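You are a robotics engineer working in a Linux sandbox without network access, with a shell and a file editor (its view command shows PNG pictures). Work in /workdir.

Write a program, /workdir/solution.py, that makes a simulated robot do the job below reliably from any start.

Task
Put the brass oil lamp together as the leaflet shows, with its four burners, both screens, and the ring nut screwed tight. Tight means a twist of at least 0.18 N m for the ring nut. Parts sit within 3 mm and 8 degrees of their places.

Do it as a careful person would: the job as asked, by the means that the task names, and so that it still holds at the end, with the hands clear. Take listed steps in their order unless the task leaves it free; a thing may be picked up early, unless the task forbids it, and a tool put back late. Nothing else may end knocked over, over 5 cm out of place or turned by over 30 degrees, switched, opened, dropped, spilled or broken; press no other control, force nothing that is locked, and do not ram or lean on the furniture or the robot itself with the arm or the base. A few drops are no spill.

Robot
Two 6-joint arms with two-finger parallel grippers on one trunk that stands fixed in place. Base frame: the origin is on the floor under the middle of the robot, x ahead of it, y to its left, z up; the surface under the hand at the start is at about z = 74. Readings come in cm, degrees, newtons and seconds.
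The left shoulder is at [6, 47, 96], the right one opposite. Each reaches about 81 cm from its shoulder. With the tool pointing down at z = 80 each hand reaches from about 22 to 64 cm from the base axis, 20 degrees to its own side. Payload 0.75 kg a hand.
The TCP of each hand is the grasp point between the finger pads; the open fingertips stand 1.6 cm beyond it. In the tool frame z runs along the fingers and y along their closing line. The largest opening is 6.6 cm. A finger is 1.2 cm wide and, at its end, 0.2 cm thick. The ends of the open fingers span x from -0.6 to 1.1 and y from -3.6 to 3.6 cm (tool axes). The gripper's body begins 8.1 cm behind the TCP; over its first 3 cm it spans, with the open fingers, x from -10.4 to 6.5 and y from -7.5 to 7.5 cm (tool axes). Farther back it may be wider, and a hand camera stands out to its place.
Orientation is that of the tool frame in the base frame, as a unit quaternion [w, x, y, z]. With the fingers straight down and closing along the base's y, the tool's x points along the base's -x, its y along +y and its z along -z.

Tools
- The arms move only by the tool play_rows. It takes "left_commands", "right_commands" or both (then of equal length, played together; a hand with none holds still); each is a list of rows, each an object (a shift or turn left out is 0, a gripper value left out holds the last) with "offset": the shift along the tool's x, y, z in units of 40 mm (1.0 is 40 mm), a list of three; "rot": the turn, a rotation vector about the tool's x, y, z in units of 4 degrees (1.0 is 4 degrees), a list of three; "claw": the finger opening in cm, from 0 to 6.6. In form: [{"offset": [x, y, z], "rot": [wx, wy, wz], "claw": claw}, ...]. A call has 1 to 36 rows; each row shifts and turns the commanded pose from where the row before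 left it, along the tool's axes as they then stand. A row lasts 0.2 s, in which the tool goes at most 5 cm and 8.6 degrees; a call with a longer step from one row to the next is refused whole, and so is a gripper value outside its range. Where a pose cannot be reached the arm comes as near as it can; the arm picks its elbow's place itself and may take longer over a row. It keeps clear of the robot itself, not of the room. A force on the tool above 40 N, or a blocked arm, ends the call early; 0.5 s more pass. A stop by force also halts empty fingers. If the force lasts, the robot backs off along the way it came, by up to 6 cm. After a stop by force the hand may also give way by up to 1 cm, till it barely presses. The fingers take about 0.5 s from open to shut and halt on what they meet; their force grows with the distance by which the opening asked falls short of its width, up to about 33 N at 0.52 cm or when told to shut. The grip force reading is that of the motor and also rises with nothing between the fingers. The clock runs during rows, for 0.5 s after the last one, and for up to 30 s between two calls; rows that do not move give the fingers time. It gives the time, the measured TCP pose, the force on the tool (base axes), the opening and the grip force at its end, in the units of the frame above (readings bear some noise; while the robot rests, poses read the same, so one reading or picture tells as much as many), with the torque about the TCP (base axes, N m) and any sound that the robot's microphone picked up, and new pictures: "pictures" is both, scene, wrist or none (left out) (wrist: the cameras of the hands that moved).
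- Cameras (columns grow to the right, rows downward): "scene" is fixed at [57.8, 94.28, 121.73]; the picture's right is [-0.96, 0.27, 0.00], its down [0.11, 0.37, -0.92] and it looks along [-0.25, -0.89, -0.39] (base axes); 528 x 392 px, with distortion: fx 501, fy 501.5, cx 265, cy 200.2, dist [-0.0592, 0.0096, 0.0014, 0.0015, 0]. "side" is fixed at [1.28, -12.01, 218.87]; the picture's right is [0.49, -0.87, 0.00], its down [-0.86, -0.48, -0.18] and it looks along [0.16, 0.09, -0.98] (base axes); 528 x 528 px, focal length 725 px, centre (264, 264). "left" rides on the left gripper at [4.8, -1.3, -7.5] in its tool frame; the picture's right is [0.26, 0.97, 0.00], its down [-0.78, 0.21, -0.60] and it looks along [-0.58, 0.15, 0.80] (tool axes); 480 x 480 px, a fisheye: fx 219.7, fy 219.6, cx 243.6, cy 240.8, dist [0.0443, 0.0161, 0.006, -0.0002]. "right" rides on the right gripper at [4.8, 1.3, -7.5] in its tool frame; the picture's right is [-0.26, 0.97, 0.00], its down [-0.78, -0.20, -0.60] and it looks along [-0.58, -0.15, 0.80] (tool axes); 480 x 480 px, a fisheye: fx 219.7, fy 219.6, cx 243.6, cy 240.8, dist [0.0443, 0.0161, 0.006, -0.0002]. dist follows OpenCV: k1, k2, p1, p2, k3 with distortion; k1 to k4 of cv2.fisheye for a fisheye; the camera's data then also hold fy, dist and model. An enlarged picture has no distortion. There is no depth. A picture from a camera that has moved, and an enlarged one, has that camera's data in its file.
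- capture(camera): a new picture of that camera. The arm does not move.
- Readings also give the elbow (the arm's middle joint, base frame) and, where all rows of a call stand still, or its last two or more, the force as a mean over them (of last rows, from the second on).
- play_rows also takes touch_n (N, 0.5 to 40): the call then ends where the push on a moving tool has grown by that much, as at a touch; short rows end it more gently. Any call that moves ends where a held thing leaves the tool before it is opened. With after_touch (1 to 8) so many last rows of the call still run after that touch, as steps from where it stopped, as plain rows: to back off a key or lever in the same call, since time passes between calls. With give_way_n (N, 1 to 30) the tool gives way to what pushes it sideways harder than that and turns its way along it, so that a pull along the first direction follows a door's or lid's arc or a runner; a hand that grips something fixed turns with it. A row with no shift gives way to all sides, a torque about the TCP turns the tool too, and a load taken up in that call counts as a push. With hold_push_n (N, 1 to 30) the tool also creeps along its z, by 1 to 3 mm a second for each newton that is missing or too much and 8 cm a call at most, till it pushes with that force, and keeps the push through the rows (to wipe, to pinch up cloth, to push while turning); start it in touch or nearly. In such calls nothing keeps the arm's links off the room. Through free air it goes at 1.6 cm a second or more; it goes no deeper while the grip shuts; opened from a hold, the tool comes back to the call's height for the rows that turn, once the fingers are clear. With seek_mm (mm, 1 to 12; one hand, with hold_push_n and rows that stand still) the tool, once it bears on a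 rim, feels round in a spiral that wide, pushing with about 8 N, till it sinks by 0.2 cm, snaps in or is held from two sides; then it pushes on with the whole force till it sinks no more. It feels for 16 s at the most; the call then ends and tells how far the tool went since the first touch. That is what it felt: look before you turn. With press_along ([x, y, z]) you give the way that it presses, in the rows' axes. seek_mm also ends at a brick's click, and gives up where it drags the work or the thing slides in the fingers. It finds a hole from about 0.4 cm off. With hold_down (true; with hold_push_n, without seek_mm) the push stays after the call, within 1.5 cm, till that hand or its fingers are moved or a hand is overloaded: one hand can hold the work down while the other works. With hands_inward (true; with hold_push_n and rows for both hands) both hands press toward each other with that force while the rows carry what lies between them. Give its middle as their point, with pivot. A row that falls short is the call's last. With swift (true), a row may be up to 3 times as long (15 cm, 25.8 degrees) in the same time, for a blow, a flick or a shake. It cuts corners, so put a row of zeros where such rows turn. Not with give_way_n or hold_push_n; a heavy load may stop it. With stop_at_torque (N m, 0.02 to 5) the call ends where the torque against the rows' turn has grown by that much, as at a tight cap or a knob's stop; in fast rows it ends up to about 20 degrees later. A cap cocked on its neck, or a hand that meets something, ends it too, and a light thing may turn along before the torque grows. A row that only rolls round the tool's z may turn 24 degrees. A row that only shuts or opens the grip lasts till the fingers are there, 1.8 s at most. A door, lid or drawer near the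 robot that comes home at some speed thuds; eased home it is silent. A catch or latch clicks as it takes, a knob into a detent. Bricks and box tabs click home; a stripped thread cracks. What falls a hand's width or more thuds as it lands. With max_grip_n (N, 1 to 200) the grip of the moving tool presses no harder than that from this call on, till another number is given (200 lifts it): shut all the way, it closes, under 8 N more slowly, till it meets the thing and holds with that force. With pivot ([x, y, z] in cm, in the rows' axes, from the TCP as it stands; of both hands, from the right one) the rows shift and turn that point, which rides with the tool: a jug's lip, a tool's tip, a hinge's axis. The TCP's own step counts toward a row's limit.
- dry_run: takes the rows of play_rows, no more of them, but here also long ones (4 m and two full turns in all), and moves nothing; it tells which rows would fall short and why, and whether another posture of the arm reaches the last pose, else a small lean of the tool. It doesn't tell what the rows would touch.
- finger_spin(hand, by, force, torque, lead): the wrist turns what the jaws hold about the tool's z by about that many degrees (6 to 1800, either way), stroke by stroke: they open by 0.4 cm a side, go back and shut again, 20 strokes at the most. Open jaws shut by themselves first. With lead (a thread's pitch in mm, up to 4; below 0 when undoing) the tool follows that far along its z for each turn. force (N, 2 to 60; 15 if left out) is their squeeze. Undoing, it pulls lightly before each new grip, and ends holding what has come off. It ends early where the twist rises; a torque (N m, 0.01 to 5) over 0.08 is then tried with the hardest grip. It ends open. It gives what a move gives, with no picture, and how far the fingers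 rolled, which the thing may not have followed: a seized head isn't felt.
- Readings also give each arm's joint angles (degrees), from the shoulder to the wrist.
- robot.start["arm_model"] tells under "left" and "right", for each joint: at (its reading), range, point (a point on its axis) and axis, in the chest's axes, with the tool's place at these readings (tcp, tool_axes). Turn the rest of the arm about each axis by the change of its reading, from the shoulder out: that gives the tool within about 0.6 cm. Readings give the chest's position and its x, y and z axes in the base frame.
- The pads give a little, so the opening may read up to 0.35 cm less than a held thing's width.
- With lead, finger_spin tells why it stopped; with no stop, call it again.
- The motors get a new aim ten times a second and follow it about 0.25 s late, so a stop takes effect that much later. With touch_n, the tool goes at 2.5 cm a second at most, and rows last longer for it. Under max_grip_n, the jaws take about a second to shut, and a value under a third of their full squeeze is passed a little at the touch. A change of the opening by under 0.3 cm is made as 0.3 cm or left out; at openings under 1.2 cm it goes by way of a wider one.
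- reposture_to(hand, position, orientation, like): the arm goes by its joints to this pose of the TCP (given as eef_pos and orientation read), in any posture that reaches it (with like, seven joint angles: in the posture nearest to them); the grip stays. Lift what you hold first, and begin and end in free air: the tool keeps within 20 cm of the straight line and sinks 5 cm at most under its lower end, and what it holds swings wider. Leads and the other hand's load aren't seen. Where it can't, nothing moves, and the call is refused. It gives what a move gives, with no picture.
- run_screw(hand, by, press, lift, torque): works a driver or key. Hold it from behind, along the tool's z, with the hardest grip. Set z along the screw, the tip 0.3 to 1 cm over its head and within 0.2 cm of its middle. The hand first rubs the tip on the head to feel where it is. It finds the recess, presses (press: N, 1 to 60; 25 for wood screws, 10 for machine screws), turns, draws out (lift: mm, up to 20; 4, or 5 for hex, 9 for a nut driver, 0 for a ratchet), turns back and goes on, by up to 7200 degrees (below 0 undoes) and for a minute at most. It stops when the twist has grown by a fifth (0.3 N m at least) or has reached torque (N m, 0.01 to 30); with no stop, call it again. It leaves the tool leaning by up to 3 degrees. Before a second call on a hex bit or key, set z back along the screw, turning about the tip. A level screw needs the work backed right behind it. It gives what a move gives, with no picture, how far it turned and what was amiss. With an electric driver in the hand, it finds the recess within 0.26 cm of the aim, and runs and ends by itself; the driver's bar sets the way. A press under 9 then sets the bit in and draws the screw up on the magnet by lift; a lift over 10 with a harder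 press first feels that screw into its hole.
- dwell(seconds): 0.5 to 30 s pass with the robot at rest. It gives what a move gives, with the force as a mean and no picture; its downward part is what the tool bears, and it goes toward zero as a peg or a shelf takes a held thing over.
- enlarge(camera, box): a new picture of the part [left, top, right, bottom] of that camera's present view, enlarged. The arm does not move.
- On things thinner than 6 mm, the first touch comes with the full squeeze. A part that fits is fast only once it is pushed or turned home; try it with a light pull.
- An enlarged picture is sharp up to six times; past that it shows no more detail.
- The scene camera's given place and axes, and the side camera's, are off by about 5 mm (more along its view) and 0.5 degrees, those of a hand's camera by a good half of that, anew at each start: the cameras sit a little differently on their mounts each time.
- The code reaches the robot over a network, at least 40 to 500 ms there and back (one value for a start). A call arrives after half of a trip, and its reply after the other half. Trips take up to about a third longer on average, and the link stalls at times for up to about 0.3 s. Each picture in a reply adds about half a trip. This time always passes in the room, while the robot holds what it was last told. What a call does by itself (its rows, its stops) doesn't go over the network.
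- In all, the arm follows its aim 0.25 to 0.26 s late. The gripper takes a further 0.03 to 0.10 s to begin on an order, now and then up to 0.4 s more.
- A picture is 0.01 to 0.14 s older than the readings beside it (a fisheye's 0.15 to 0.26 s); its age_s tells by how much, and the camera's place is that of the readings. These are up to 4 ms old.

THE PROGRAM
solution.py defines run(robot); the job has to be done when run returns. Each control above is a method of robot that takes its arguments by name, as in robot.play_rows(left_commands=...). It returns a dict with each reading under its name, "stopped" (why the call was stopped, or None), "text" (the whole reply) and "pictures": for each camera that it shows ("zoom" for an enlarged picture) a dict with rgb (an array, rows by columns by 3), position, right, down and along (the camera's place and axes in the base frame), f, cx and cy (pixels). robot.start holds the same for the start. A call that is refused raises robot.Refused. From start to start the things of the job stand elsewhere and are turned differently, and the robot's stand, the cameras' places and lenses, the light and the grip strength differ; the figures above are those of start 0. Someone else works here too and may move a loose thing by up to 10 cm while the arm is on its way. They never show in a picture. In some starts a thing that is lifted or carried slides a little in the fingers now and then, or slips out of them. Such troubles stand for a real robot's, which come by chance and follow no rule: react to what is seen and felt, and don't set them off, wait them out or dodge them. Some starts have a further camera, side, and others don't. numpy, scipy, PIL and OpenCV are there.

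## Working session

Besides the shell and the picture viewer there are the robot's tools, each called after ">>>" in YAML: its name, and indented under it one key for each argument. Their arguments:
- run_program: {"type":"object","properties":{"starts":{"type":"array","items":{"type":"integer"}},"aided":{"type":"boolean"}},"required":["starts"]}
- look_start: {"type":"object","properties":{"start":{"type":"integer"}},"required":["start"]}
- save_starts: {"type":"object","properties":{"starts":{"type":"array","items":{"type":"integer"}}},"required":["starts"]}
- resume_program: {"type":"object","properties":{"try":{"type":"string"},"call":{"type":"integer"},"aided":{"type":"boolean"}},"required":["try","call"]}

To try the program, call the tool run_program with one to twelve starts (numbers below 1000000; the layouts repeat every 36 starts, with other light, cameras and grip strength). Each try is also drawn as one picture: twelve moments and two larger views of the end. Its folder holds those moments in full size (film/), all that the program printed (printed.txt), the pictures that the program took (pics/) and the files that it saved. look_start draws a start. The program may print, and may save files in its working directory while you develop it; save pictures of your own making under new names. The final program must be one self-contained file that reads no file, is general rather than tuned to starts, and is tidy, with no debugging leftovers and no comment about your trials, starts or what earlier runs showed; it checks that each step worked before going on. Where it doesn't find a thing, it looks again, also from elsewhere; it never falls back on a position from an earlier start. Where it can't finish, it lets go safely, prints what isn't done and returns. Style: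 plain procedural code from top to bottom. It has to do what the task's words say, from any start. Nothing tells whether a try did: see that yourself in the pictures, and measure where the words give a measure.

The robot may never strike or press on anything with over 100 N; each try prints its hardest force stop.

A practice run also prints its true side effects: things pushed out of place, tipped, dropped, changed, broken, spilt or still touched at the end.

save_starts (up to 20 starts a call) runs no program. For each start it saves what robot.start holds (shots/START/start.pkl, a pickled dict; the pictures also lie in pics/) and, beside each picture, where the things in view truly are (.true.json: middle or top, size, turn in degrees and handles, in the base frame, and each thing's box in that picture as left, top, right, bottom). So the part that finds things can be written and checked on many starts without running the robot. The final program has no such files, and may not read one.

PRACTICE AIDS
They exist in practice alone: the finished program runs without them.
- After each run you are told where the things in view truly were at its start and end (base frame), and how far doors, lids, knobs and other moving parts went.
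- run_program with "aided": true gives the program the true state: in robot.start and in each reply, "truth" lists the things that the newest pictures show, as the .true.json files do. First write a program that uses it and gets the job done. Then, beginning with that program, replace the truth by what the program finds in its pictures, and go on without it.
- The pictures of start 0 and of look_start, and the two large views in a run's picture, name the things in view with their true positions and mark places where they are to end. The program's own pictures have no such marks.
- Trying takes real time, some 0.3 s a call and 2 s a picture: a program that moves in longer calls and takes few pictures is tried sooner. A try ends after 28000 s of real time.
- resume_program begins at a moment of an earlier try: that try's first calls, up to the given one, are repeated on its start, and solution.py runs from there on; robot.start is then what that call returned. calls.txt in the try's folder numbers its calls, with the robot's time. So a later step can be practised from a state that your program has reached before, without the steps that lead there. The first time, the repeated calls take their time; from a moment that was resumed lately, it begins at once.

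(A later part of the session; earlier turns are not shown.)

View /workdir/dev/g.png

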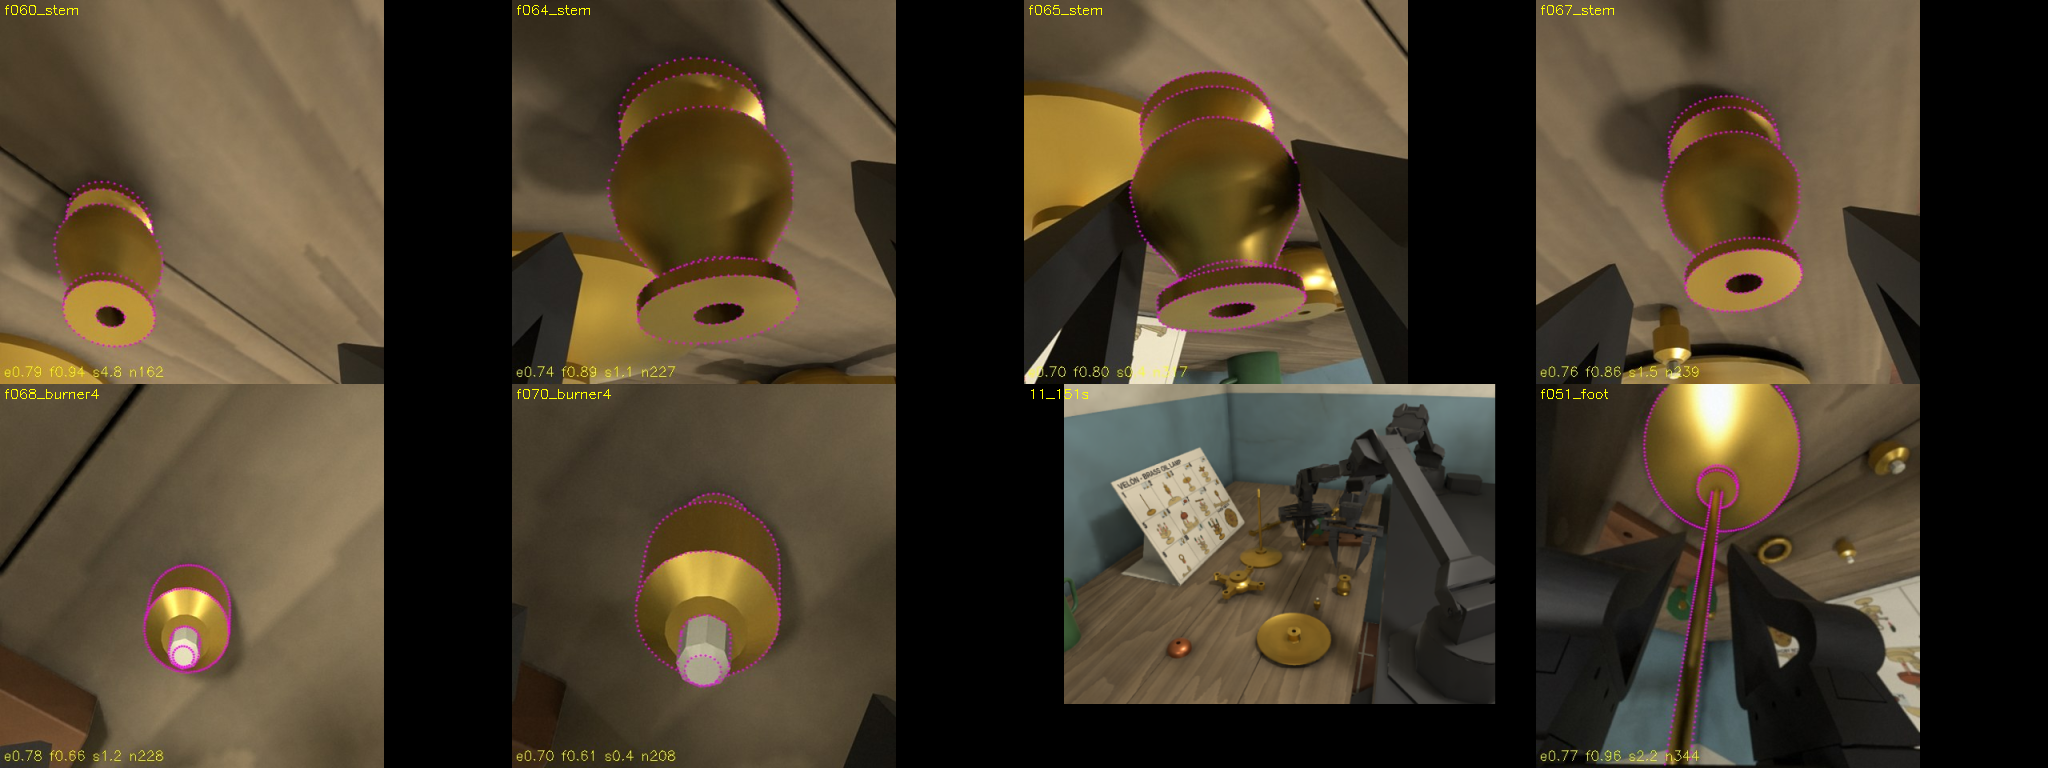

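```bash
cd /workdir; ls; wc -l src/*; cat src/build.sh; cat src/a_geometry.py
```

```text
dev
pics
runs
shots
solution.py
src
start0
  244 src/a_geometry.py
  114 src/b_filter.py
    4 src/build.sh
  278 src/c_vision.py
  238 src/d_motion.py
  196 src/e_survey.py
  186 src/f_plan.py
  196 src/g_handle.py
   13 src/x_hand.py
   14 src/x_j1.py
   21 src/x_j2.py
    7 src/x_survey.py
   17 src/x_t1.py
   83 src/z_debug.py
 1611 total
#!/bin/bash
cd /workdir/src; cat [a-h]_*.py > /workdir/solution.py
if [ -n "$1" ]; then cat z_debug.py $1 >> /workdir/solution.py; fi
python -c "import ast;ast.parse(open('/workdir/solution.py').read())"; wc -l /workdir/solution.py
"""Puts the brass oil lamp together with two arms and their hand cameras.

Lengths are in cm and angles in radians unless degrees are named. Poses are 4 x 4 matrices.
One Kalman filter holds the arms' joint offsets, the camera mounts and the pose of every part;
it is fed by fitting the parts' outlines to the edges in enlarged pictures.
"""
import cv2
import numpy as np
from scipy.spatial.transform import Rotation

TABLE = 74.0
HANDS = ("left", "right")
OTHER = {"left": "right", "right": "left"}
OPEN = 6.6


class Trouble(Exception):
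    """A step did not work out."""


# ---------------------------------------------------------------- poses

def rot_x(a):
    return np.array([[1, 0, 0], [0, np.cos(a), -np.sin(a)], [0, np.sin(a), np.cos(a)]])


def rot_y(a):
    return np.array([[np.cos(a), 0, np.sin(a)], [0, 1, 0], [-np.sin(a), 0, np.cos(a)]])


def rot_z(a):
    return np.array([[np.cos(a), -np.sin(a), 0], [np.sin(a), np.cos(a), 0], [0, 0, 1]])


def rotation(vector):
    return cv2.Rodrigues(np.array(vector, float))[0]


def rotation_vector(matrix):
    return Rotation.from_matrix(matrix).as_rotvec()


def frame(position=(0, 0, 0), axes=np.eye(3)):
    pose = np.eye(4)
    pose[:3, :3], pose[:3, 3] = axes, position
    return pose


def inverse(pose):
    return frame(-pose[:3, :3].T @ pose[:3, 3], pose[:3, :3].T)


def apply(pose, points):
    return np.asarray(points) @ pose[:3, :3].T + pose[:3, 3]


def nudged(pose, twist):
    """The pose shifted by twist[:3] and turned about its own origin by twist[3:]."""
    return frame(pose[:3, 3] + twist[:3], rotation(twist[3:]) @ pose[:3, :3])


def difference(to, start):
    return np.r_[to[:3, 3] - start[:3, 3], rotation_vector(to[:3, :3] @ start[:3, :3].T)]


def raised(pose, height):
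    return frame(pose[:3, 3] + (0, 0, height), pose[:3, :3])


def turned(degrees):
    return frame(axes=rot_z(np.radians(degrees)))


def pointing(azimuth, tilt):
    """Tool axes that lean by tilt degrees from straight down toward the azimuth, the jaws level."""
    return rot_z(np.radians(azimuth)) @ rot_y(np.pi - np.radians(tilt))


def heading(vector):
    return np.degrees(np.arctan2(vector[1], vector[0]))


def angle_between(a, b):
    return np.degrees(np.arccos(np.clip(unit(a) @ unit(b), -1, 1)))


def unit(vectors):
    return vectors / (np.linalg.norm(vectors, axis=-1, keepdims=True) + 1e-12)


def length(vector):
    return float(np.linalg.norm(vector))


# ---------------------------------------------------------------- arms

SHOULDER = {"left": np.array([6.0, 47, 96]), "right": np.array([6.0, -47, 96])}
UPPER_ARM, FOREARM, WRIST_TO_TCP, ELBOW_BEND = 30.59, 30.0, 19.97, np.radians(11.31)
LOWEST = np.radians([-150, -100, 20, -150, 12, -171])
HIGHEST = np.radians([150, 69.3, 170, 150, 123, 171])


def arm_frames(hand, q):
    """The frames of the six joints, and last that of the tool."""
    waist = rot_z(q[0])
    elbow = SHOULDER[hand] + waist @ rot_y(q[1] + ELBOW_BEND)[:, 2] * UPPER_ARM
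    forearm = waist @ rot_y(q[1] + q[2])
    wrist = elbow + forearm[:, 2] * FOREARM
    rolled = forearm @ rot_z(q[3])
    tool = rolled @ rot_y(q[4]) @ rot_z(q[5])
    points = np.array([SHOULDER[hand], SHOULDER[hand], elbow, elbow, wrist, wrist])
    axes = np.array([waist[:, 2], waist[:, 1], waist[:, 1], forearm[:, 2], rolled[:, 1], tool[:, 2]])
    return points, axes, frame(wrist + tool[:, 2] * WRIST_TO_TCP, tool)


def forward(hand, q):
    return arm_frames(hand, q)[2]


def solve_joints(hand, tool):
    """Joint angles for a tool pose, or None if the wrist is too far away."""
    wrist = tool[:3, 3] - tool[:3, 2] * WRIST_TO_TCP - SHOULDER[hand]
    reach = length(wrist)
    if not 5 < reach < UPPER_ARM + FOREARM:
        return None
    waist = np.arctan2(wrist[1], wrist[0])
    at_shoulder = np.arccos((UPPER_ARM ** 2 + reach ** 2 - FOREARM ** 2) / (2 * UPPER_ARM * reach))
    at_elbow = np.arccos((UPPER_ARM ** 2 + FOREARM ** 2 - reach ** 2) / (2 * UPPER_ARM * FOREARM))
    shoulder = np.arctan2(np.hypot(wrist[0], wrist[1]), wrist[2]) - at_shoulder - ELBOW_BEND
    elbow = np.pi - at_elbow + ELBOW_BEND
    rest = (rot_z(waist) @ rot_y(shoulder + elbow)).T @ tool[:3, :3]
    return np.array([waist, shoulder, elbow, np.arctan2(rest[1, 2], rest[0, 2]),
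                     np.arccos(np.clip(rest[2, 2], -1, 1)), np.arctan2(rest[2, 1], -rest[2, 0])])


# ---------------------------------------------------------------- shapes

def lathe(profile, sides=32, at=(0, 0, 0)):
    angles = np.arange(sides) * 2 * np.pi / sides
    return np.array([np.c_[r * np.cos(angles), r * np.sin(angles), np.full(sides, z)] for r, z in profile]) + at


def bored(profile, sides=32):
    """A turned part with the hole for the lamp's rod."""
    return lathe([(0.44, 1), (0.44, 0), *profile, (0.44, profile[-1][1]), (0.44, 1)], sides)


def prism(sections):
    """Rectangles (x0, x1, y0, y1) stacked at heights z."""
    return np.array([[(x1, y1, z), (x0, y1, z), (x0, y0, z), (x1, y0, z)] for x0, x1, y0, y1, z in sections], float)


def block(x0, x1, y0, y1, z0, z1):
    x, y = (x0 + x1) / 2, (y0 + y1) / 2
    return prism([(x, x, y, y, z0), (x0, x1, y0, y1, z0), (x0, x1, y0, y1, z1), (x, x, y, y, z1)])


def beam(sections):
    """A bar along x with sections (x, half width, bottom, top)."""
    return np.array([[(x, w, low), (x, w, high), (x, -w, high), (x, -w, low)] for x, w, low, high in sections], float)


def copies(solids, count):
    return [solid @ rot_z(2 * np.pi * k / count).T for k in range(count) for solid in solids]


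def mesh(*solids):
    """Quads, edges and surface points of solids that are given as stacked rings."""
    vertices, faces, edges, beside = [], [], [], []
    for rings in solids:
        count, n = rings.shape[:2]
        first_vertex, first_face = len(vertices), len(faces)
        closed = np.allclose(rings[0], rings[-1])
        vertices += list(rings.reshape(-1, 3))
        for i in range(count - 1):
            for j in range(n):
                a, b, face = first_vertex + i * n + j, first_vertex + i * n + (j + 1) % n, first_face + i * n + j
                faces.append((a, b, b + n, a + n))
                edges.append((a, a + n))
                beside.append((face, first_face + i * n + (j - 1) % n))
                if i or closed:
                    edges.append((a, b))
                    beside.append((face, first_face + (i - 1) % (count - 1) * n + j))
    vertices, faces, edges, beside = map(np.array, (vertices, faces, edges, beside))
    quads = vertices[faces]
    areas = np.cross(quads[:, 2] - quads[:, 0], quads[:, 3] - quads[:, 1]) / 2
    normals, sizes = unit(areas), np.cumsum(np.linalg.norm(areas, axis=1))
    chosen = quads[np.searchsorted(sizes, np.linspace(0, sizes[-1], 402)[1:-1])]
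    s, t = (np.arange(400)[:, None] * k % 1 for k in (0.755, 0.570))
    cloud = (chosen[:, 0] * (1 - s) + chosen[:, 1] * s) * (1 - t) + (chosen[:, 3] * (1 - s) + chosen[:, 2] * s) * t
    middle = (vertices.max(0) + vertices.min(0)) / 2
    return {"vertices": vertices, "faces": faces, "edges": edges, "beside": beside, "normals": normals,
            "centres": quads.mean(1), "sharp": (normals[beside[:, 0]] * normals[beside[:, 1]]).sum(1) < 0.7,
            "cloud": cloud, "middle": middle, "radius": np.linalg.norm(vertices - middle, axis=1).max()}


ROD_TOP, SOCKET_RADIUS, SLOT_RADIUS = 21.1, 6.2, 7.5
SCREEN_HALF = [(0.8, 1.65), (2.0, 2.2), (2.8, 4.0), (2.7, 6.0), (1.4, 6.95)]
SCREEN_RIM = np.array(SCREEN_HALF + [(0, 7.3)] + [(-y, z) for y, z in SCREEN_HALF[::-1]])
SHAPES = {
    "foot": mesh(lathe([(0, 0), (6.2, 0), (6.2, 0.55), (1.6, 1.75), (1.6, 2.4), (0.39, 2.4)], 48),
                 lathe([(0.39, 2.4), (0.39, 8), (0.39, 14), (0.39, 20.65), (0.19, ROD_TOP), (0, ROD_TOP)], 16)),
    "stem": mesh(bored([(1.5, 0), (1.5, 0.39), (1.05, 0.75), (1.58, 1.29), (1.79, 1.84), (1.65, 2.6),
                        (0.83, 3.84), (1.39, 4.2), (1.39, 4.5)])),
    "dish": mesh(bored([(2, 0), (7.59, 0.7), (7.59, 0.92), (1.4, 0.7), (1.4, 2.4)], 48)),
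    "font": mesh(bored([(1.6, 0), (2.79, 0.66), (3.3, 2.05), (2.88, 2.92), (2.2, 3.3), (2.2, 4.2)]),
                 *copies([lathe([(0, 1.78), (0.95, 1.78), (0.95, 3.1), (0.5, 3.1), (0.5, 2), (0, 2)], 20,
                                (SOCKET_RADIUS, 0, 0)),
                          beam([(2.4, 0.95, 0.77, 2.68), (5.45, 0.7, 1.61, 2.81)])], 4)),
    "lid": mesh(bored([(2.4, 0), (2.4, 0.8), (2.2, 1.14), (1.56, 1.56), (0.8, 1.75), (0.5, 1.8)])),
    "bracket": mesh(bored([(1.2, 0), (1.2, 1.5)]),
                    *copies([prism([(-a, a, -b, b, z) for a, b, z in [(0, 0, 0), (0.58, 1.18, 0), (0.58, 1.18, 1.41),
                                    (0.26, 0.86, 1.41), (0.26, 0.86, 0.3), (0, 0, 0.3)]]) + (SLOT_RADIUS, 0, 0),
                             beam([(1.1, 0.45, 0.05, 0.98), (6.92, 0.45, 0.05, 0.98)])], 2)),
    "spacer": mesh(bored([(1.1, 0), (1.1, 0.29), (0.9, 0.58), (1.39, 0.9), (1.39, 1.8), (0.9, 2.12),
                          (1.1, 2.41), (1.1, 2.7)])),
    "nut": mesh(lathe([(0, 1), (0.38, 1), (0.38, 0.2), (0.59, 0), (1.2, 0), (1.2, 1.5), (0.58, 2.08), (0, 2.08)], 12),
                lathe([(1.77 + 0.345 * np.cos(a), 0.345 * np.sin(a)) for a in np.linspace(0, 2 * np.pi, 13)], 28)
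                @ rot_x(np.pi / 2).T + (0, 0, 3.9)),
    "burner": mesh(lathe([(0, 0), (0.29, 0), (0.46, 0.2), (0.46, 1.1), (0.8, 1.1), (0.8, 2.2), (0.32, 2.58),
                          (0.27, 2.58), (0.27, 3.1), (0.19, 3.2), (0, 3.2)], 24)),
    "screen": mesh(np.array([np.c_[np.full(11, x), (SCREEN_RIM - (0, 4.5)) * k + (0, 4.5)]
                             for x, k in [(-0.15, 0), (-0.15, 1), (0.15, 1), (0.15, 0)]]),
                   block(-0.19, 0.19, -0.8, 0.8, 0, 2.2),
                   lathe([(0, -0.2), (0.8, -0.2), (0.8, 0.2), (0, 0.2)], 16) @ rot_y(np.pi / 2).T + (0, 0, 4.6)),
    "holder": mesh(block(-5.75, 5.75, -9.25, 9.25, 0, 1.7)),
    "leaflet": mesh(prism([(x, x + 0.3, -21, 21, z) for x, z in [(0, 0), (6, 8.8), (12, 17.6), (18, 26.5)]])),
}
COLOURS = {"lid": "copper", "screen": "screen", "holder": "wood", "leaflet": "paper", "fingers": "dark"}

# A finger as sections (x0, x1, inner face, outer face, z) in the tool frame, and the rest of the hand as boxes.
FINGER = [(-2.4, 2.2, 0.8, 2.9, -8.1), (-2.7, 3.1, 0.75, 2.9, -6.1), (-2.5, 3.0, 0.68, 2.9, -5.3),
          (-2.13, 2.0, 0.56, 2.67, -4.0), (-0.11, 0.89, -0.01, 0.17, 1.6), (0.39, 0.39, 0.08, 0.08, 1.6)]
HAND_BOXES = [(-2.2, 2.2, -7.5, 7.5, -11, -8.1), (2, 6.5, -2.5, 2.5, -10, -7.3), (-10.2, -2, -2.4, 2.4, -11, -9.3),
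              (-11.5, -2, -2.4, 2.4, -15, -11), (-3.8, 3.3, -3.3, 3.3, -23, -8.5)]


def fingers(width, sections):
    one = prism([(x0, x1, width / 2 + y0, width / 2 + y1, z) for x0, x1, y0, y1, z in sections])
    return [one, (one * (1, -1, 1))[:, ::-1]]


def kind(name):
    return name.split()[0]
```

```bash
cd /workdir; cat src/b_filter.py; cat src/c_vision.py
```

```text
# ---------------------------------------------------------------- what is known, and how well

NODES = {}   # name -> parent, pose in the parent's frame, and the six places it has in COVARIANCE
ARMS = {}    # hand -> readings, joint offsets and the pose last commanded
COVARIANCE = np.zeros((6 * 30, 6 * 30))
STRAY = np.r_[[0.12] * 3, np.radians([0.2] * 3)]   # what joint offsets leave unexplained of a tool's pose


def spread(x, y, z, about_x, about_y, about_z):
    return np.r_[x, y, z, np.radians([about_x, about_y, about_z])]


def pose_of(name):
    if name is None:
        return np.eye(4)
    node = NODES[name]
    if kind(name) == "joints":
        arm = ARMS[name.split()[1]]
        return forward(name.split()[1], arm["joints"] + arm["offsets"])
    return pose_of(node["parent"]) @ node["pose"]


def put(name, parent, pose, deviation):
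    """Believe a thing to be at a pose in the room, tied to a parent, with deviations in the parent's axes."""
    used = {node["index"].start for other, node in NODES.items() if other != name}
    first = next(i for i in range(0, len(COVARIANCE), 6) if i not in used)
    index = slice(first, first + 6)
    NODES[name] = {"parent": parent, "pose": inverse(pose_of(parent)) @ pose, "index": index}
    COVARIANCE[index, :] = COVARIANCE[:, index] = 0
    loosen(name, deviation)


def loosen(name, deviation):
    index = NODES[name]["index"]
    COVARIANCE[index, index] += np.diag(np.square(deviation))


def sensitivity(name, point):
    """How the filter's unknowns shift and turn a point that rides with the node."""
    matrix = np.zeros((6, len(COVARIANCE)))
    while name is not None:
        node = NODES[name]
        if kind(name) == "joints":
            arm = ARMS[name.split()[1]]
            points, axes, _ = arm_frames(name.split()[1], arm["joints"] + arm["offsets"])
            matrix[:, node["index"]] = np.c_[np.cross(axes, point - points), axes].T
        else:
            axes = pose_of(node["parent"])[:3, :3]
            lever = np.cross(axes.T, point - pose_of(name)[:3, 3]).T
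            matrix[:, node["index"]] = np.block([[axes, lever], [np.zeros((3, 3)), axes]])
        name = node["parent"]
    return matrix


def believe(fit):
    """Take a fit into the filter."""
    cross = COVARIANCE @ fit["sensitivity"].T
    gain = np.linalg.inv(np.eye(6) + fit["information"] @ fit["sensitivity"] @ cross)
    change = cross @ gain @ fit["pull"]
    COVARIANCE[:] -= cross @ gain @ fit["information"] @ cross.T
    COVARIANCE[:] = (COVARIANCE + COVARIANCE.T) / 2
    for name, node in NODES.items():
        if kind(name) == "joints":
            ARMS[name.split()[1]]["offsets"] += change[node["index"]]
        else:
            node["pose"] = nudged(node["pose"], change[node["index"]])


def read_tool(reply, hand):
    w, x, y, z = reply[hand + "_orientation"]
    return frame(reply[hand + "_eef_pos"], Rotation.from_quat([x, y, z, w]).as_matrix())


def note(reply):
    """Take over the readings. The farther an arm has moved, the less its last stray still holds."""
    for hand, arm in ARMS.items():
        joints = solve_joints(hand, read_tool(reply, hand))
        moved = np.abs(joints - arm["joints"]) @ (1, 1, 1, 0.4, 0.4, 0.2)
        kept = np.exp(-moved / 1.5 - min(10 * moved, 0.04))
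        node = NODES[hand]
        node["pose"] = nudged(np.eye(4), kept * difference(node["pose"], np.eye(4)))
        COVARIANCE[node["index"], :] *= kept
        COVARIANCE[:, node["index"]] *= kept
        loosen(hand, STRAY * np.sqrt(1 - kept ** 2))
        arm.update(joints=joints, width=reply[hand + "_gripper_width"], angles=list(reply[hand + "_joint angles"]))
    return reply


def camera_pose(picture):
    left, _, right = np.linalg.svd(np.c_[picture["right"], picture["down"], picture["along"]])
    return frame(picture["position"], left @ right)


def begin(robot):
    NODES.clear()
    ARMS.clear()
    for hand in HANDS:
        tool, picture = read_tool(robot.start, hand), robot.start["pictures"][hand]
        ARMS[hand] = {"joints": solve_joints(hand, tool), "offsets": np.zeros(6), "command": tool, "lens": picture,
                      "sense": np.zeros(6), "lag": np.zeros((2, 6))}
        put("joints " + hand, None, np.eye(4), np.radians([1.2, 1.2, 1.2, 2.5, 2.5, 3]))
        put(hand, "joints " + hand, tool, STRAY)
        put("camera " + hand, hand, camera_pose(picture), spread(0.3, 0.3, 0.3, 0.3, 0.3, 0.3))
    note(robot.start)


def things():
    return [name for name in NODES if kind(name) in SHAPES]


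def held(hand):
    return next((name for name in things() if NODES[name]["parent"] == hand), None)


# ---------------------------------------------------------------- pictures

def fisheye_radius(picture, angle):
    return angle * np.polyval([*picture["dist"][::-1], 1], angle ** 2)


def pixels(picture, points):
    """Where points given in the camera's frame show in the picture."""
    x, y, z = np.atleast_2d(points).T
    if picture.get("model") == "fisheye":
        radius = np.hypot(x, y) + 1e-12
        scale = fisheye_radius(picture, np.arctan2(radius, z)) / radius
    else:
        scale = 1 / np.maximum(z, 1e-2)
    return np.c_[picture["cx"] - 0.5 + picture["f"] * x * scale,
                 picture["cy"] - 0.5 + picture.get("fy", picture["f"]) * y * scale]


def rays(picture, places):
    """The directions, in the camera's frame, that places in the picture look along."""
    flat = (np.atleast_2d(places) + 0.5 - (picture["cx"], picture["cy"])) / picture["f"]
    if picture.get("model") != "fisheye":
        return unit(np.c_[flat, np.ones(len(flat))])
    angles = np.linspace(0, 1.5, 300)
    angle = np.interp(np.linalg.norm(flat, axis=1), fisheye_radius(picture, angles), angles)
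    return np.c_[unit(flat) * np.sin(angle)[:, None], np.cos(angle)]


def inside(picture, places, border=3):
    return ((places > border) & (places < np.array(picture["rgb"].shape[1::-1]) - 1 - border)).all(1)


def step(value, softness):
    return 0.5 + 0.5 * np.tanh(value / softness / 2)


def prepared(picture, hand):
    """The picture with a soft mask for each material."""
    smooth = cv2.GaussianBlur(picture["rgb"].astype(np.float32), (0, 0), 0.8)
    red, green, blue = np.moveaxis(smooth, 2, 0)
    yellow, ruddy = np.log(((red + green) / 2 + 4) / (blue + 4)), np.log((red + 4) / (green + 4))
    brass = step(yellow - 1.7 * ruddy - 0.36, 0.04) * step(ruddy + 0.04, 0.02) * step(yellow - 0.45, 0.04)
    shine = step(red - 238, 5) * step(green - 205, 8)
    leaf = step(-ruddy - 0.08, 0.02) * step(yellow - 0.05, 0.03)
    return {**picture, "hand": hand, "smooth": smooth, "brass": np.maximum(brass, shine), "green": leaf,
            "screen": np.maximum(leaf, brass),
            "copper": step(ruddy - 0.47, 0.03) * (1 - brass), "wood": step(ruddy - 0.29, 0.02) * (1 - brass),
            "paper": step(blue - 105, 8) * step(yellow - 0.02, 0.02) * step(0.3 - yellow, 0.02),
            "dark": step(0.62 - yellow - green / 180, 0.04) * step(72 - green, 6) * (1 - leaf),
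            "table": step(yellow - 0.24, 0.03) * step(ruddy - 0.05, 0.02) * step(0.3 - ruddy, 0.02) * (1 - brass)}


def wide_picture(robot, hand):
    return prepared(robot.capture(camera=hand)["pictures"][hand], hand)


def close_picture(robot, hand, points, margin):
    """An enlarged picture of points in the room and the margin round them, or None if they are out of view."""
    lens, seen = ARMS[hand]["lens"], apply(inverse(pose_of("camera " + hand)), np.atleast_2d(points))
    seen = seen[unit(seen)[:, 2] > 0.55]
    if not len(seen):
        return None
    places = pixels(lens, seen)
    low, high = places.min(0), places.max(0)
    half = int(np.clip((high - low).max() / 2 + margin * lens["f"] / length(seen.mean(0)), 40, 170))
    u, v = np.clip((low + high) / 2, half, np.array(lens["rgb"].shape[1::-1]) - half).astype(int).tolist()
    reply = robot.enlarge(camera=hand, box=[u - half, v - half, u + half, v + half])
    return prepared(reply["pictures"]["zoom"], hand)


# ---------------------------------------------------------------- fitting shapes to pictures

def facing(shape, eye):
    return ((eye - shape["centres"]) * shape["normals"]).sum(1) > 0


def covered(shape, pose, points, gap=0.12):
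    """Which points, in the camera's frame, lie more than a gap behind the shape at that pose."""
    result = np.zeros(len(points), bool)
    directions, middle = unit(points), apply(pose, shape["middle"])
    near = np.nonzero(np.linalg.norm(np.cross(directions, middle), axis=1) < shape["radius"])[0]
    if not len(near):
        return result
    front = facing(shape, inverse(pose)[:3, 3])
    quads, normals = apply(pose, shape["vertices"])[shape["faces"][front]], shape["normals"][front] @ pose[:3, :3].T
    sides = np.cross(np.roll(quads, -1, 1), quads).reshape(-1, 3).astype(np.float32)
    face, ray = np.nonzero((sides @ directions[near].T.astype(np.float32) >= -1e-6).reshape(-1, 4, len(near)).all(1))
    ray = near[ray]
    depth = (normals[face] * quads[face, 0]).sum(1) / np.minimum((normals[face] * directions[ray]).sum(1), -1e-9)
    result[ray[(depth > 0) & (depth < np.linalg.norm(points[ray], axis=1) - gap)]] = True
    return result


def in_view(picture, without=()):
    """Shape, pose in the camera's frame and colour of all that may hide something from a picture's camera."""
    view, hand = inverse(pose_of("camera " + picture["hand"])), picture["hand"]
    bodies = [(SHAPES[kind(name)], view @ pose_of(name), COLOURS.get(kind(name), "brass"))
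              for name in things() if name not in without and name != "leaflet"]
    other = fingers(ARMS[OTHER[hand]]["width"], FINGER) + [block(*box) for box in HAND_BOXES]
    return bodies + [(mesh(*fingers(ARMS[hand]["width"], FINGER)), view @ pose_of(hand), "dark"),
                     (mesh(*other), view @ pose_of(OTHER[hand]), "dark")]


def outline(picture, shape, pose, colour, bodies):
    """Points on the shape's visible edges, the way each edge faces, and whether it stands out from the rest."""
    front = facing(shape, inverse(pose)[:3, 3])[shape["beside"]]
    rim = front[:, 0] != front[:, 1]
    chosen = np.nonzero(rim | (front[:, 0] & shape["sharp"]))[0]
    ends = apply(pose, shape["vertices"])[shape["edges"][chosen]]
    spans = np.linalg.norm(np.cross(unit(ends[:, 0]), unit(ends[:, 1])), axis=1) * picture["f"]
    marks = np.r_[0, np.cumsum(spans)]
    along = np.arange(1, marks[-1], 3.0)
    edge = np.searchsorted(marks, along) - 1
    points = ends[edge, 0] + (ends[edge, 1] - ends[edge, 0]) * ((along - marks[edge]) / spans[edge])[:, None]
    kept = np.nonzero(inside(picture, pixels(picture, points)))[0]
    kept = kept[::1 + len(kept) // 500]
    edge, points = edge[kept], points[kept]
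    outward = unit(np.cross(points, ends[edge, 1] - ends[edge, 0]))
    faces = shape["normals"][shape["beside"][chosen[edge]]].sum(1) @ pose[:3, :3].T
    outward *= np.sign((outward * faces).sum(1))[:, None]
    aside = outward * np.linalg.norm(points, axis=1, keepdims=True) * 4 / picture["f"]
    hidden = covered(shape, pose, points)
    alone = rim[chosen[edge]] & ~covered(shape, pose, points + aside, -99)
    for body, place, material in bodies:
        hidden |= covered(body, place, np.r_[points + aside, points - aside], 0.05).reshape(2, -1).any(0)
        if material == colour:
            alone &= ~covered(body, place, points + aside, -99)
    normals = unit(pixels(picture, points + aside / 100) - pixels(picture, points))
    return apply(inverse(pose), points[~hidden]), normals[~hidden], alone[~hidden]


def nearest_edges(picture, places, normals, alone, colour, blur):
    """How far along each normal the picture's edge lies, and how much that can be trusted."""
    reach = int(3 * blur + 3)
    steps = np.arange(-reach - 3, reach + 4)
    u, v = ((places[:, k, None] + normals[:, k, None] * steps).astype(np.float32) for k in (0, 1))
    colours, mask = (cv2.remap(picture[layer], u, v, cv2.INTER_LINEAR, borderMode=cv2.BORDER_REPLICATE)
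                     for layer in ("smooth", colour))
    red, green, blue = np.moveaxis(colours[:, 4:-2] - colours[:, 2:-4], 2, 0)
    slope = np.sqrt((red + green + blue) ** 2 / 9 + 3 * ((red + green) / 2 - blue) ** 2 + 3 * (red - green) ** 2)
    before, here, after = slope[:, :-2], slope[:, 1:-1], slope[:, 2:]
    offsets = steps[4:-4] + np.clip(0.5 * (before - after) / np.minimum(before - 2 * here + after, -1e-6), -0.5, 0.5)
    within, beyond = mask[:, 1:-7], mask[:, 7:-1]
    likely = np.where(alone[:, None], (0.15 + 0.85 * within) * (1 - 0.7 * beyond),
                      0.5 * (0.15 + 0.85 * np.maximum(within, beyond)))
    weights = (likely * (here >= before) * (here > after) * here ** 2 / (here ** 2 + 144)
               * np.exp(-0.5 * (offsets / blur) ** 2))
    total = weights.sum(1)
    return (weights * offsets).sum(1) / (total + 1e-9), total / (total + 0.15)


def silhouette(picture, shape, pose, shrink=1):
    canvas = np.zeros(np.array(picture["rgb"].shape[:2]) // shrink, np.uint8)
    vertices = apply(pose, shape["vertices"])
    faces = shape["faces"][facing(shape, inverse(pose)[:3, 3])]
    places = np.clip((pixels(picture, vertices) + 0.5) / shrink - 0.5, -2000, 2000)
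    for quad in np.round(places * 8).astype(np.int32)[faces[(vertices[faces, 2] > 0.3).all(1)]]:
        cv2.fillConvexPoly(canvas, quad, 1, shift=3)
    return canvas


def evidence(picture, colour, bodies, depth):
    """A small map: 1 for the colour, -1 for other colours, 0 where something known explains or hides it."""
    size = tuple(np.array(picture["rgb"].shape[1::-1]) // 3)
    result = cv2.resize(2 * picture[colour] - 1, size, interpolation=cv2.INTER_AREA)
    for shape, pose, material in bodies:
        if material == colour or material != "wood" and length(apply(pose, shape["middle"])) < depth + 5:
            result[silhouette(picture, shape, pose, 3) > 0] = 0
    return result


def best_shift(picture, signs, shape, pose, reach):
    """The shift in pixels, up to reach, that lays the shape best on a map of evidence, and how well it lies."""
    body = silhouette(picture, shape, pose, 3).astype(np.float32)
    ring = cv2.dilate(body, np.ones((5, 5), np.uint8)) - body
    if body.sum() < 4 or ring.sum() < 4:
        return np.zeros(2), 0.0
    reach = int(reach / 3) + 1
    scores = cv2.matchTemplate(np.pad(signs, reach), body / body.sum() - ring / ring.sum(), cv2.TM_CCORR) / 2
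    v, u = np.unravel_index(scores.argmax(), scores.shape)
    return 3.0 * (np.array([u, v]) - reach), float(scores.max())


def relation(name, hand):
    """How the filter's unknowns shift and turn a thing as a hand's camera sees it."""
    origin, axes = pose_of(name)[:3, 3], pose_of("camera " + hand)[:3, :3]
    return np.kron(np.eye(2), axes.T) @ (sensitivity(name, origin) - sensitivity("camera " + hand, origin))


def model_error(points, origin):
    """The covariance of what a fit gets wrong however sharp the picture: shapes and edges are not exact."""
    centre = points.mean(0)
    error = np.diag(np.square([0.012 + 0.0006 * length(centre)] * 3 + [0.002 + 0.012 / length(points.std(0))] * 3))
    error[:3, :3] += 0.004 ** 2 * np.outer(centre, centre)
    lever = np.eye(6)
    lever[:3, 3:] = np.cross(np.eye(3), origin - centre).T
    return lever @ error @ lever.T


def fit(picture, name):
    """Fit a part's or the own fingers' outline to a picture, from what the filter believes. None if too little shows."""
    if name in HANDS:
        shape, colour, bodies = mesh(*fingers(ARMS[name]["width"], FINGER)), "dark", []
    else:
        shape, colour, bodies = SHAPES[kind(name)], COLOURS.get(kind(name), "brass"), in_view(picture, [name, *LOST])
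    start, matrix = inverse(pose_of("camera " + picture["hand"])) @ pose_of(name), relation(name, picture["hand"])
    prior, twist, blur = matrix @ COVARIANCE @ matrix.T, np.zeros(6), None
    for round_ in range(14):
        pose = nudged(start, twist)
        if round_ in (0, 1, 4, 8, 12):
            local, normals, alone = outline(picture, shape, pose, colour, bodies)
            if name in HANDS:
                local, normals, alone = (values[alone & (local[:, 2] > -2.5)] for values in (local, normals, alone))
            if len(local) < 15:
                return None
        points = apply(pose, local)
        places = pixels(picture, points)
        slopes = np.stack([((pixels(picture, points + e) - places) * normals).sum(1) for e in np.eye(3) * 1e-3], 1) * 1e3
        slopes = np.c_[slopes, np.cross(points - pose[:3, 3], slopes)]
        if blur is None:
            doubt = np.sqrt(np.percentile(((slopes @ prior) * slopes).sum(1), 85))
            blur, shift = np.clip(doubt, 4, 10), np.zeros(2)
            if doubt > 5 and name not in HANDS:
                signs = evidence(picture, colour, bodies, length(points.mean(0)))
                shift = best_shift(picture, signs, shape, pose, min(3.5 * doubt, 180))[0]
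            offsets, trust = normals @ shift, np.ones(len(places))
        else:
            offsets, trust = nearest_edges(picture, places, normals, alone, colour, blur)
            blur = max(1.5, blur * 0.82)
        noise = (0.7 * blur / 1.5) ** 2 + (0.012 * picture["f"] / points[:, 2]) ** 2
        weights = trust / noise * min(0.2, 25 / len(places))
        swell = 0.3 + 0.015 * picture["f"] / points[:, 2]   # the whole outline may lie that much farther out
        weighed = slopes * weights[:, None]
        weighed -= np.outer(weights * swell, swell @ weighed) / (1 + weights @ swell ** 2)
        information, pull = weighed.T @ slopes, weighed.T @ (offsets + slopes @ twist)
        error = model_error(points, pose[:3, 3])
        push = np.linalg.solve(np.eye(6) + information @ (prior + error), pull)
        twist = (prior + error) @ push
    u, v = np.clip(places - 3 * normals, 0, np.array(picture["rgb"].shape[1::-1]) - 1).round().astype(int).T
    damping = np.linalg.inv(np.eye(6) + information @ error)
    return {"sensitivity": matrix, "information": damping @ information, "pull": damping @ pull, "places": places,
            "edges": float(np.average(trust, weights=0.3 + alone)), "filled": float(picture[colour][v, u].mean()),
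            "surprise": float(np.sqrt(max(push @ twist, 0)))}


def sound(result):
    return result is not None and result["edges"] > 0.5 and result["filled"] > 0.55 and result["surprise"] < 7


def observe(picture, name):
    """Refine a thing's pose from a picture. True if it is where it was thought to be, None if it doesn't show."""
    result = None if picture is None else fit(picture, name)
    if sound(result):
        believe(result)
    return None if result is None else sound(result)


def doubt_about(name, hand):
    """How far off a thing may be from where a hand's camera expects it."""
    matrix = relation(name, hand)[:3]
    return float(np.sqrt(np.linalg.eigvalsh(matrix @ COVARIANCE @ matrix.T)[-1]))


def look(robot, hand, name):
    points = apply(pose_of(name), SHAPES[kind(name)]["cloud"])
    return observe(close_picture(robot, hand, points, 0.6 + 2.5 * doubt_about(name, hand)), name)


def showing(hand, name):
    """The share of a thing that a hand's camera has in clear view."""
    picture = {"hand": hand}
    points = apply(inverse(pose_of("camera " + hand)) @ pose_of(name), SHAPES[kind(name)]["cloud"][::8])
    clear = unit(points)[:, 2] > 0.6
    for shape, pose, _ in in_view(picture, [name]):
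        clear &= ~covered(shape, pose, points)
    return clear.mean()
```

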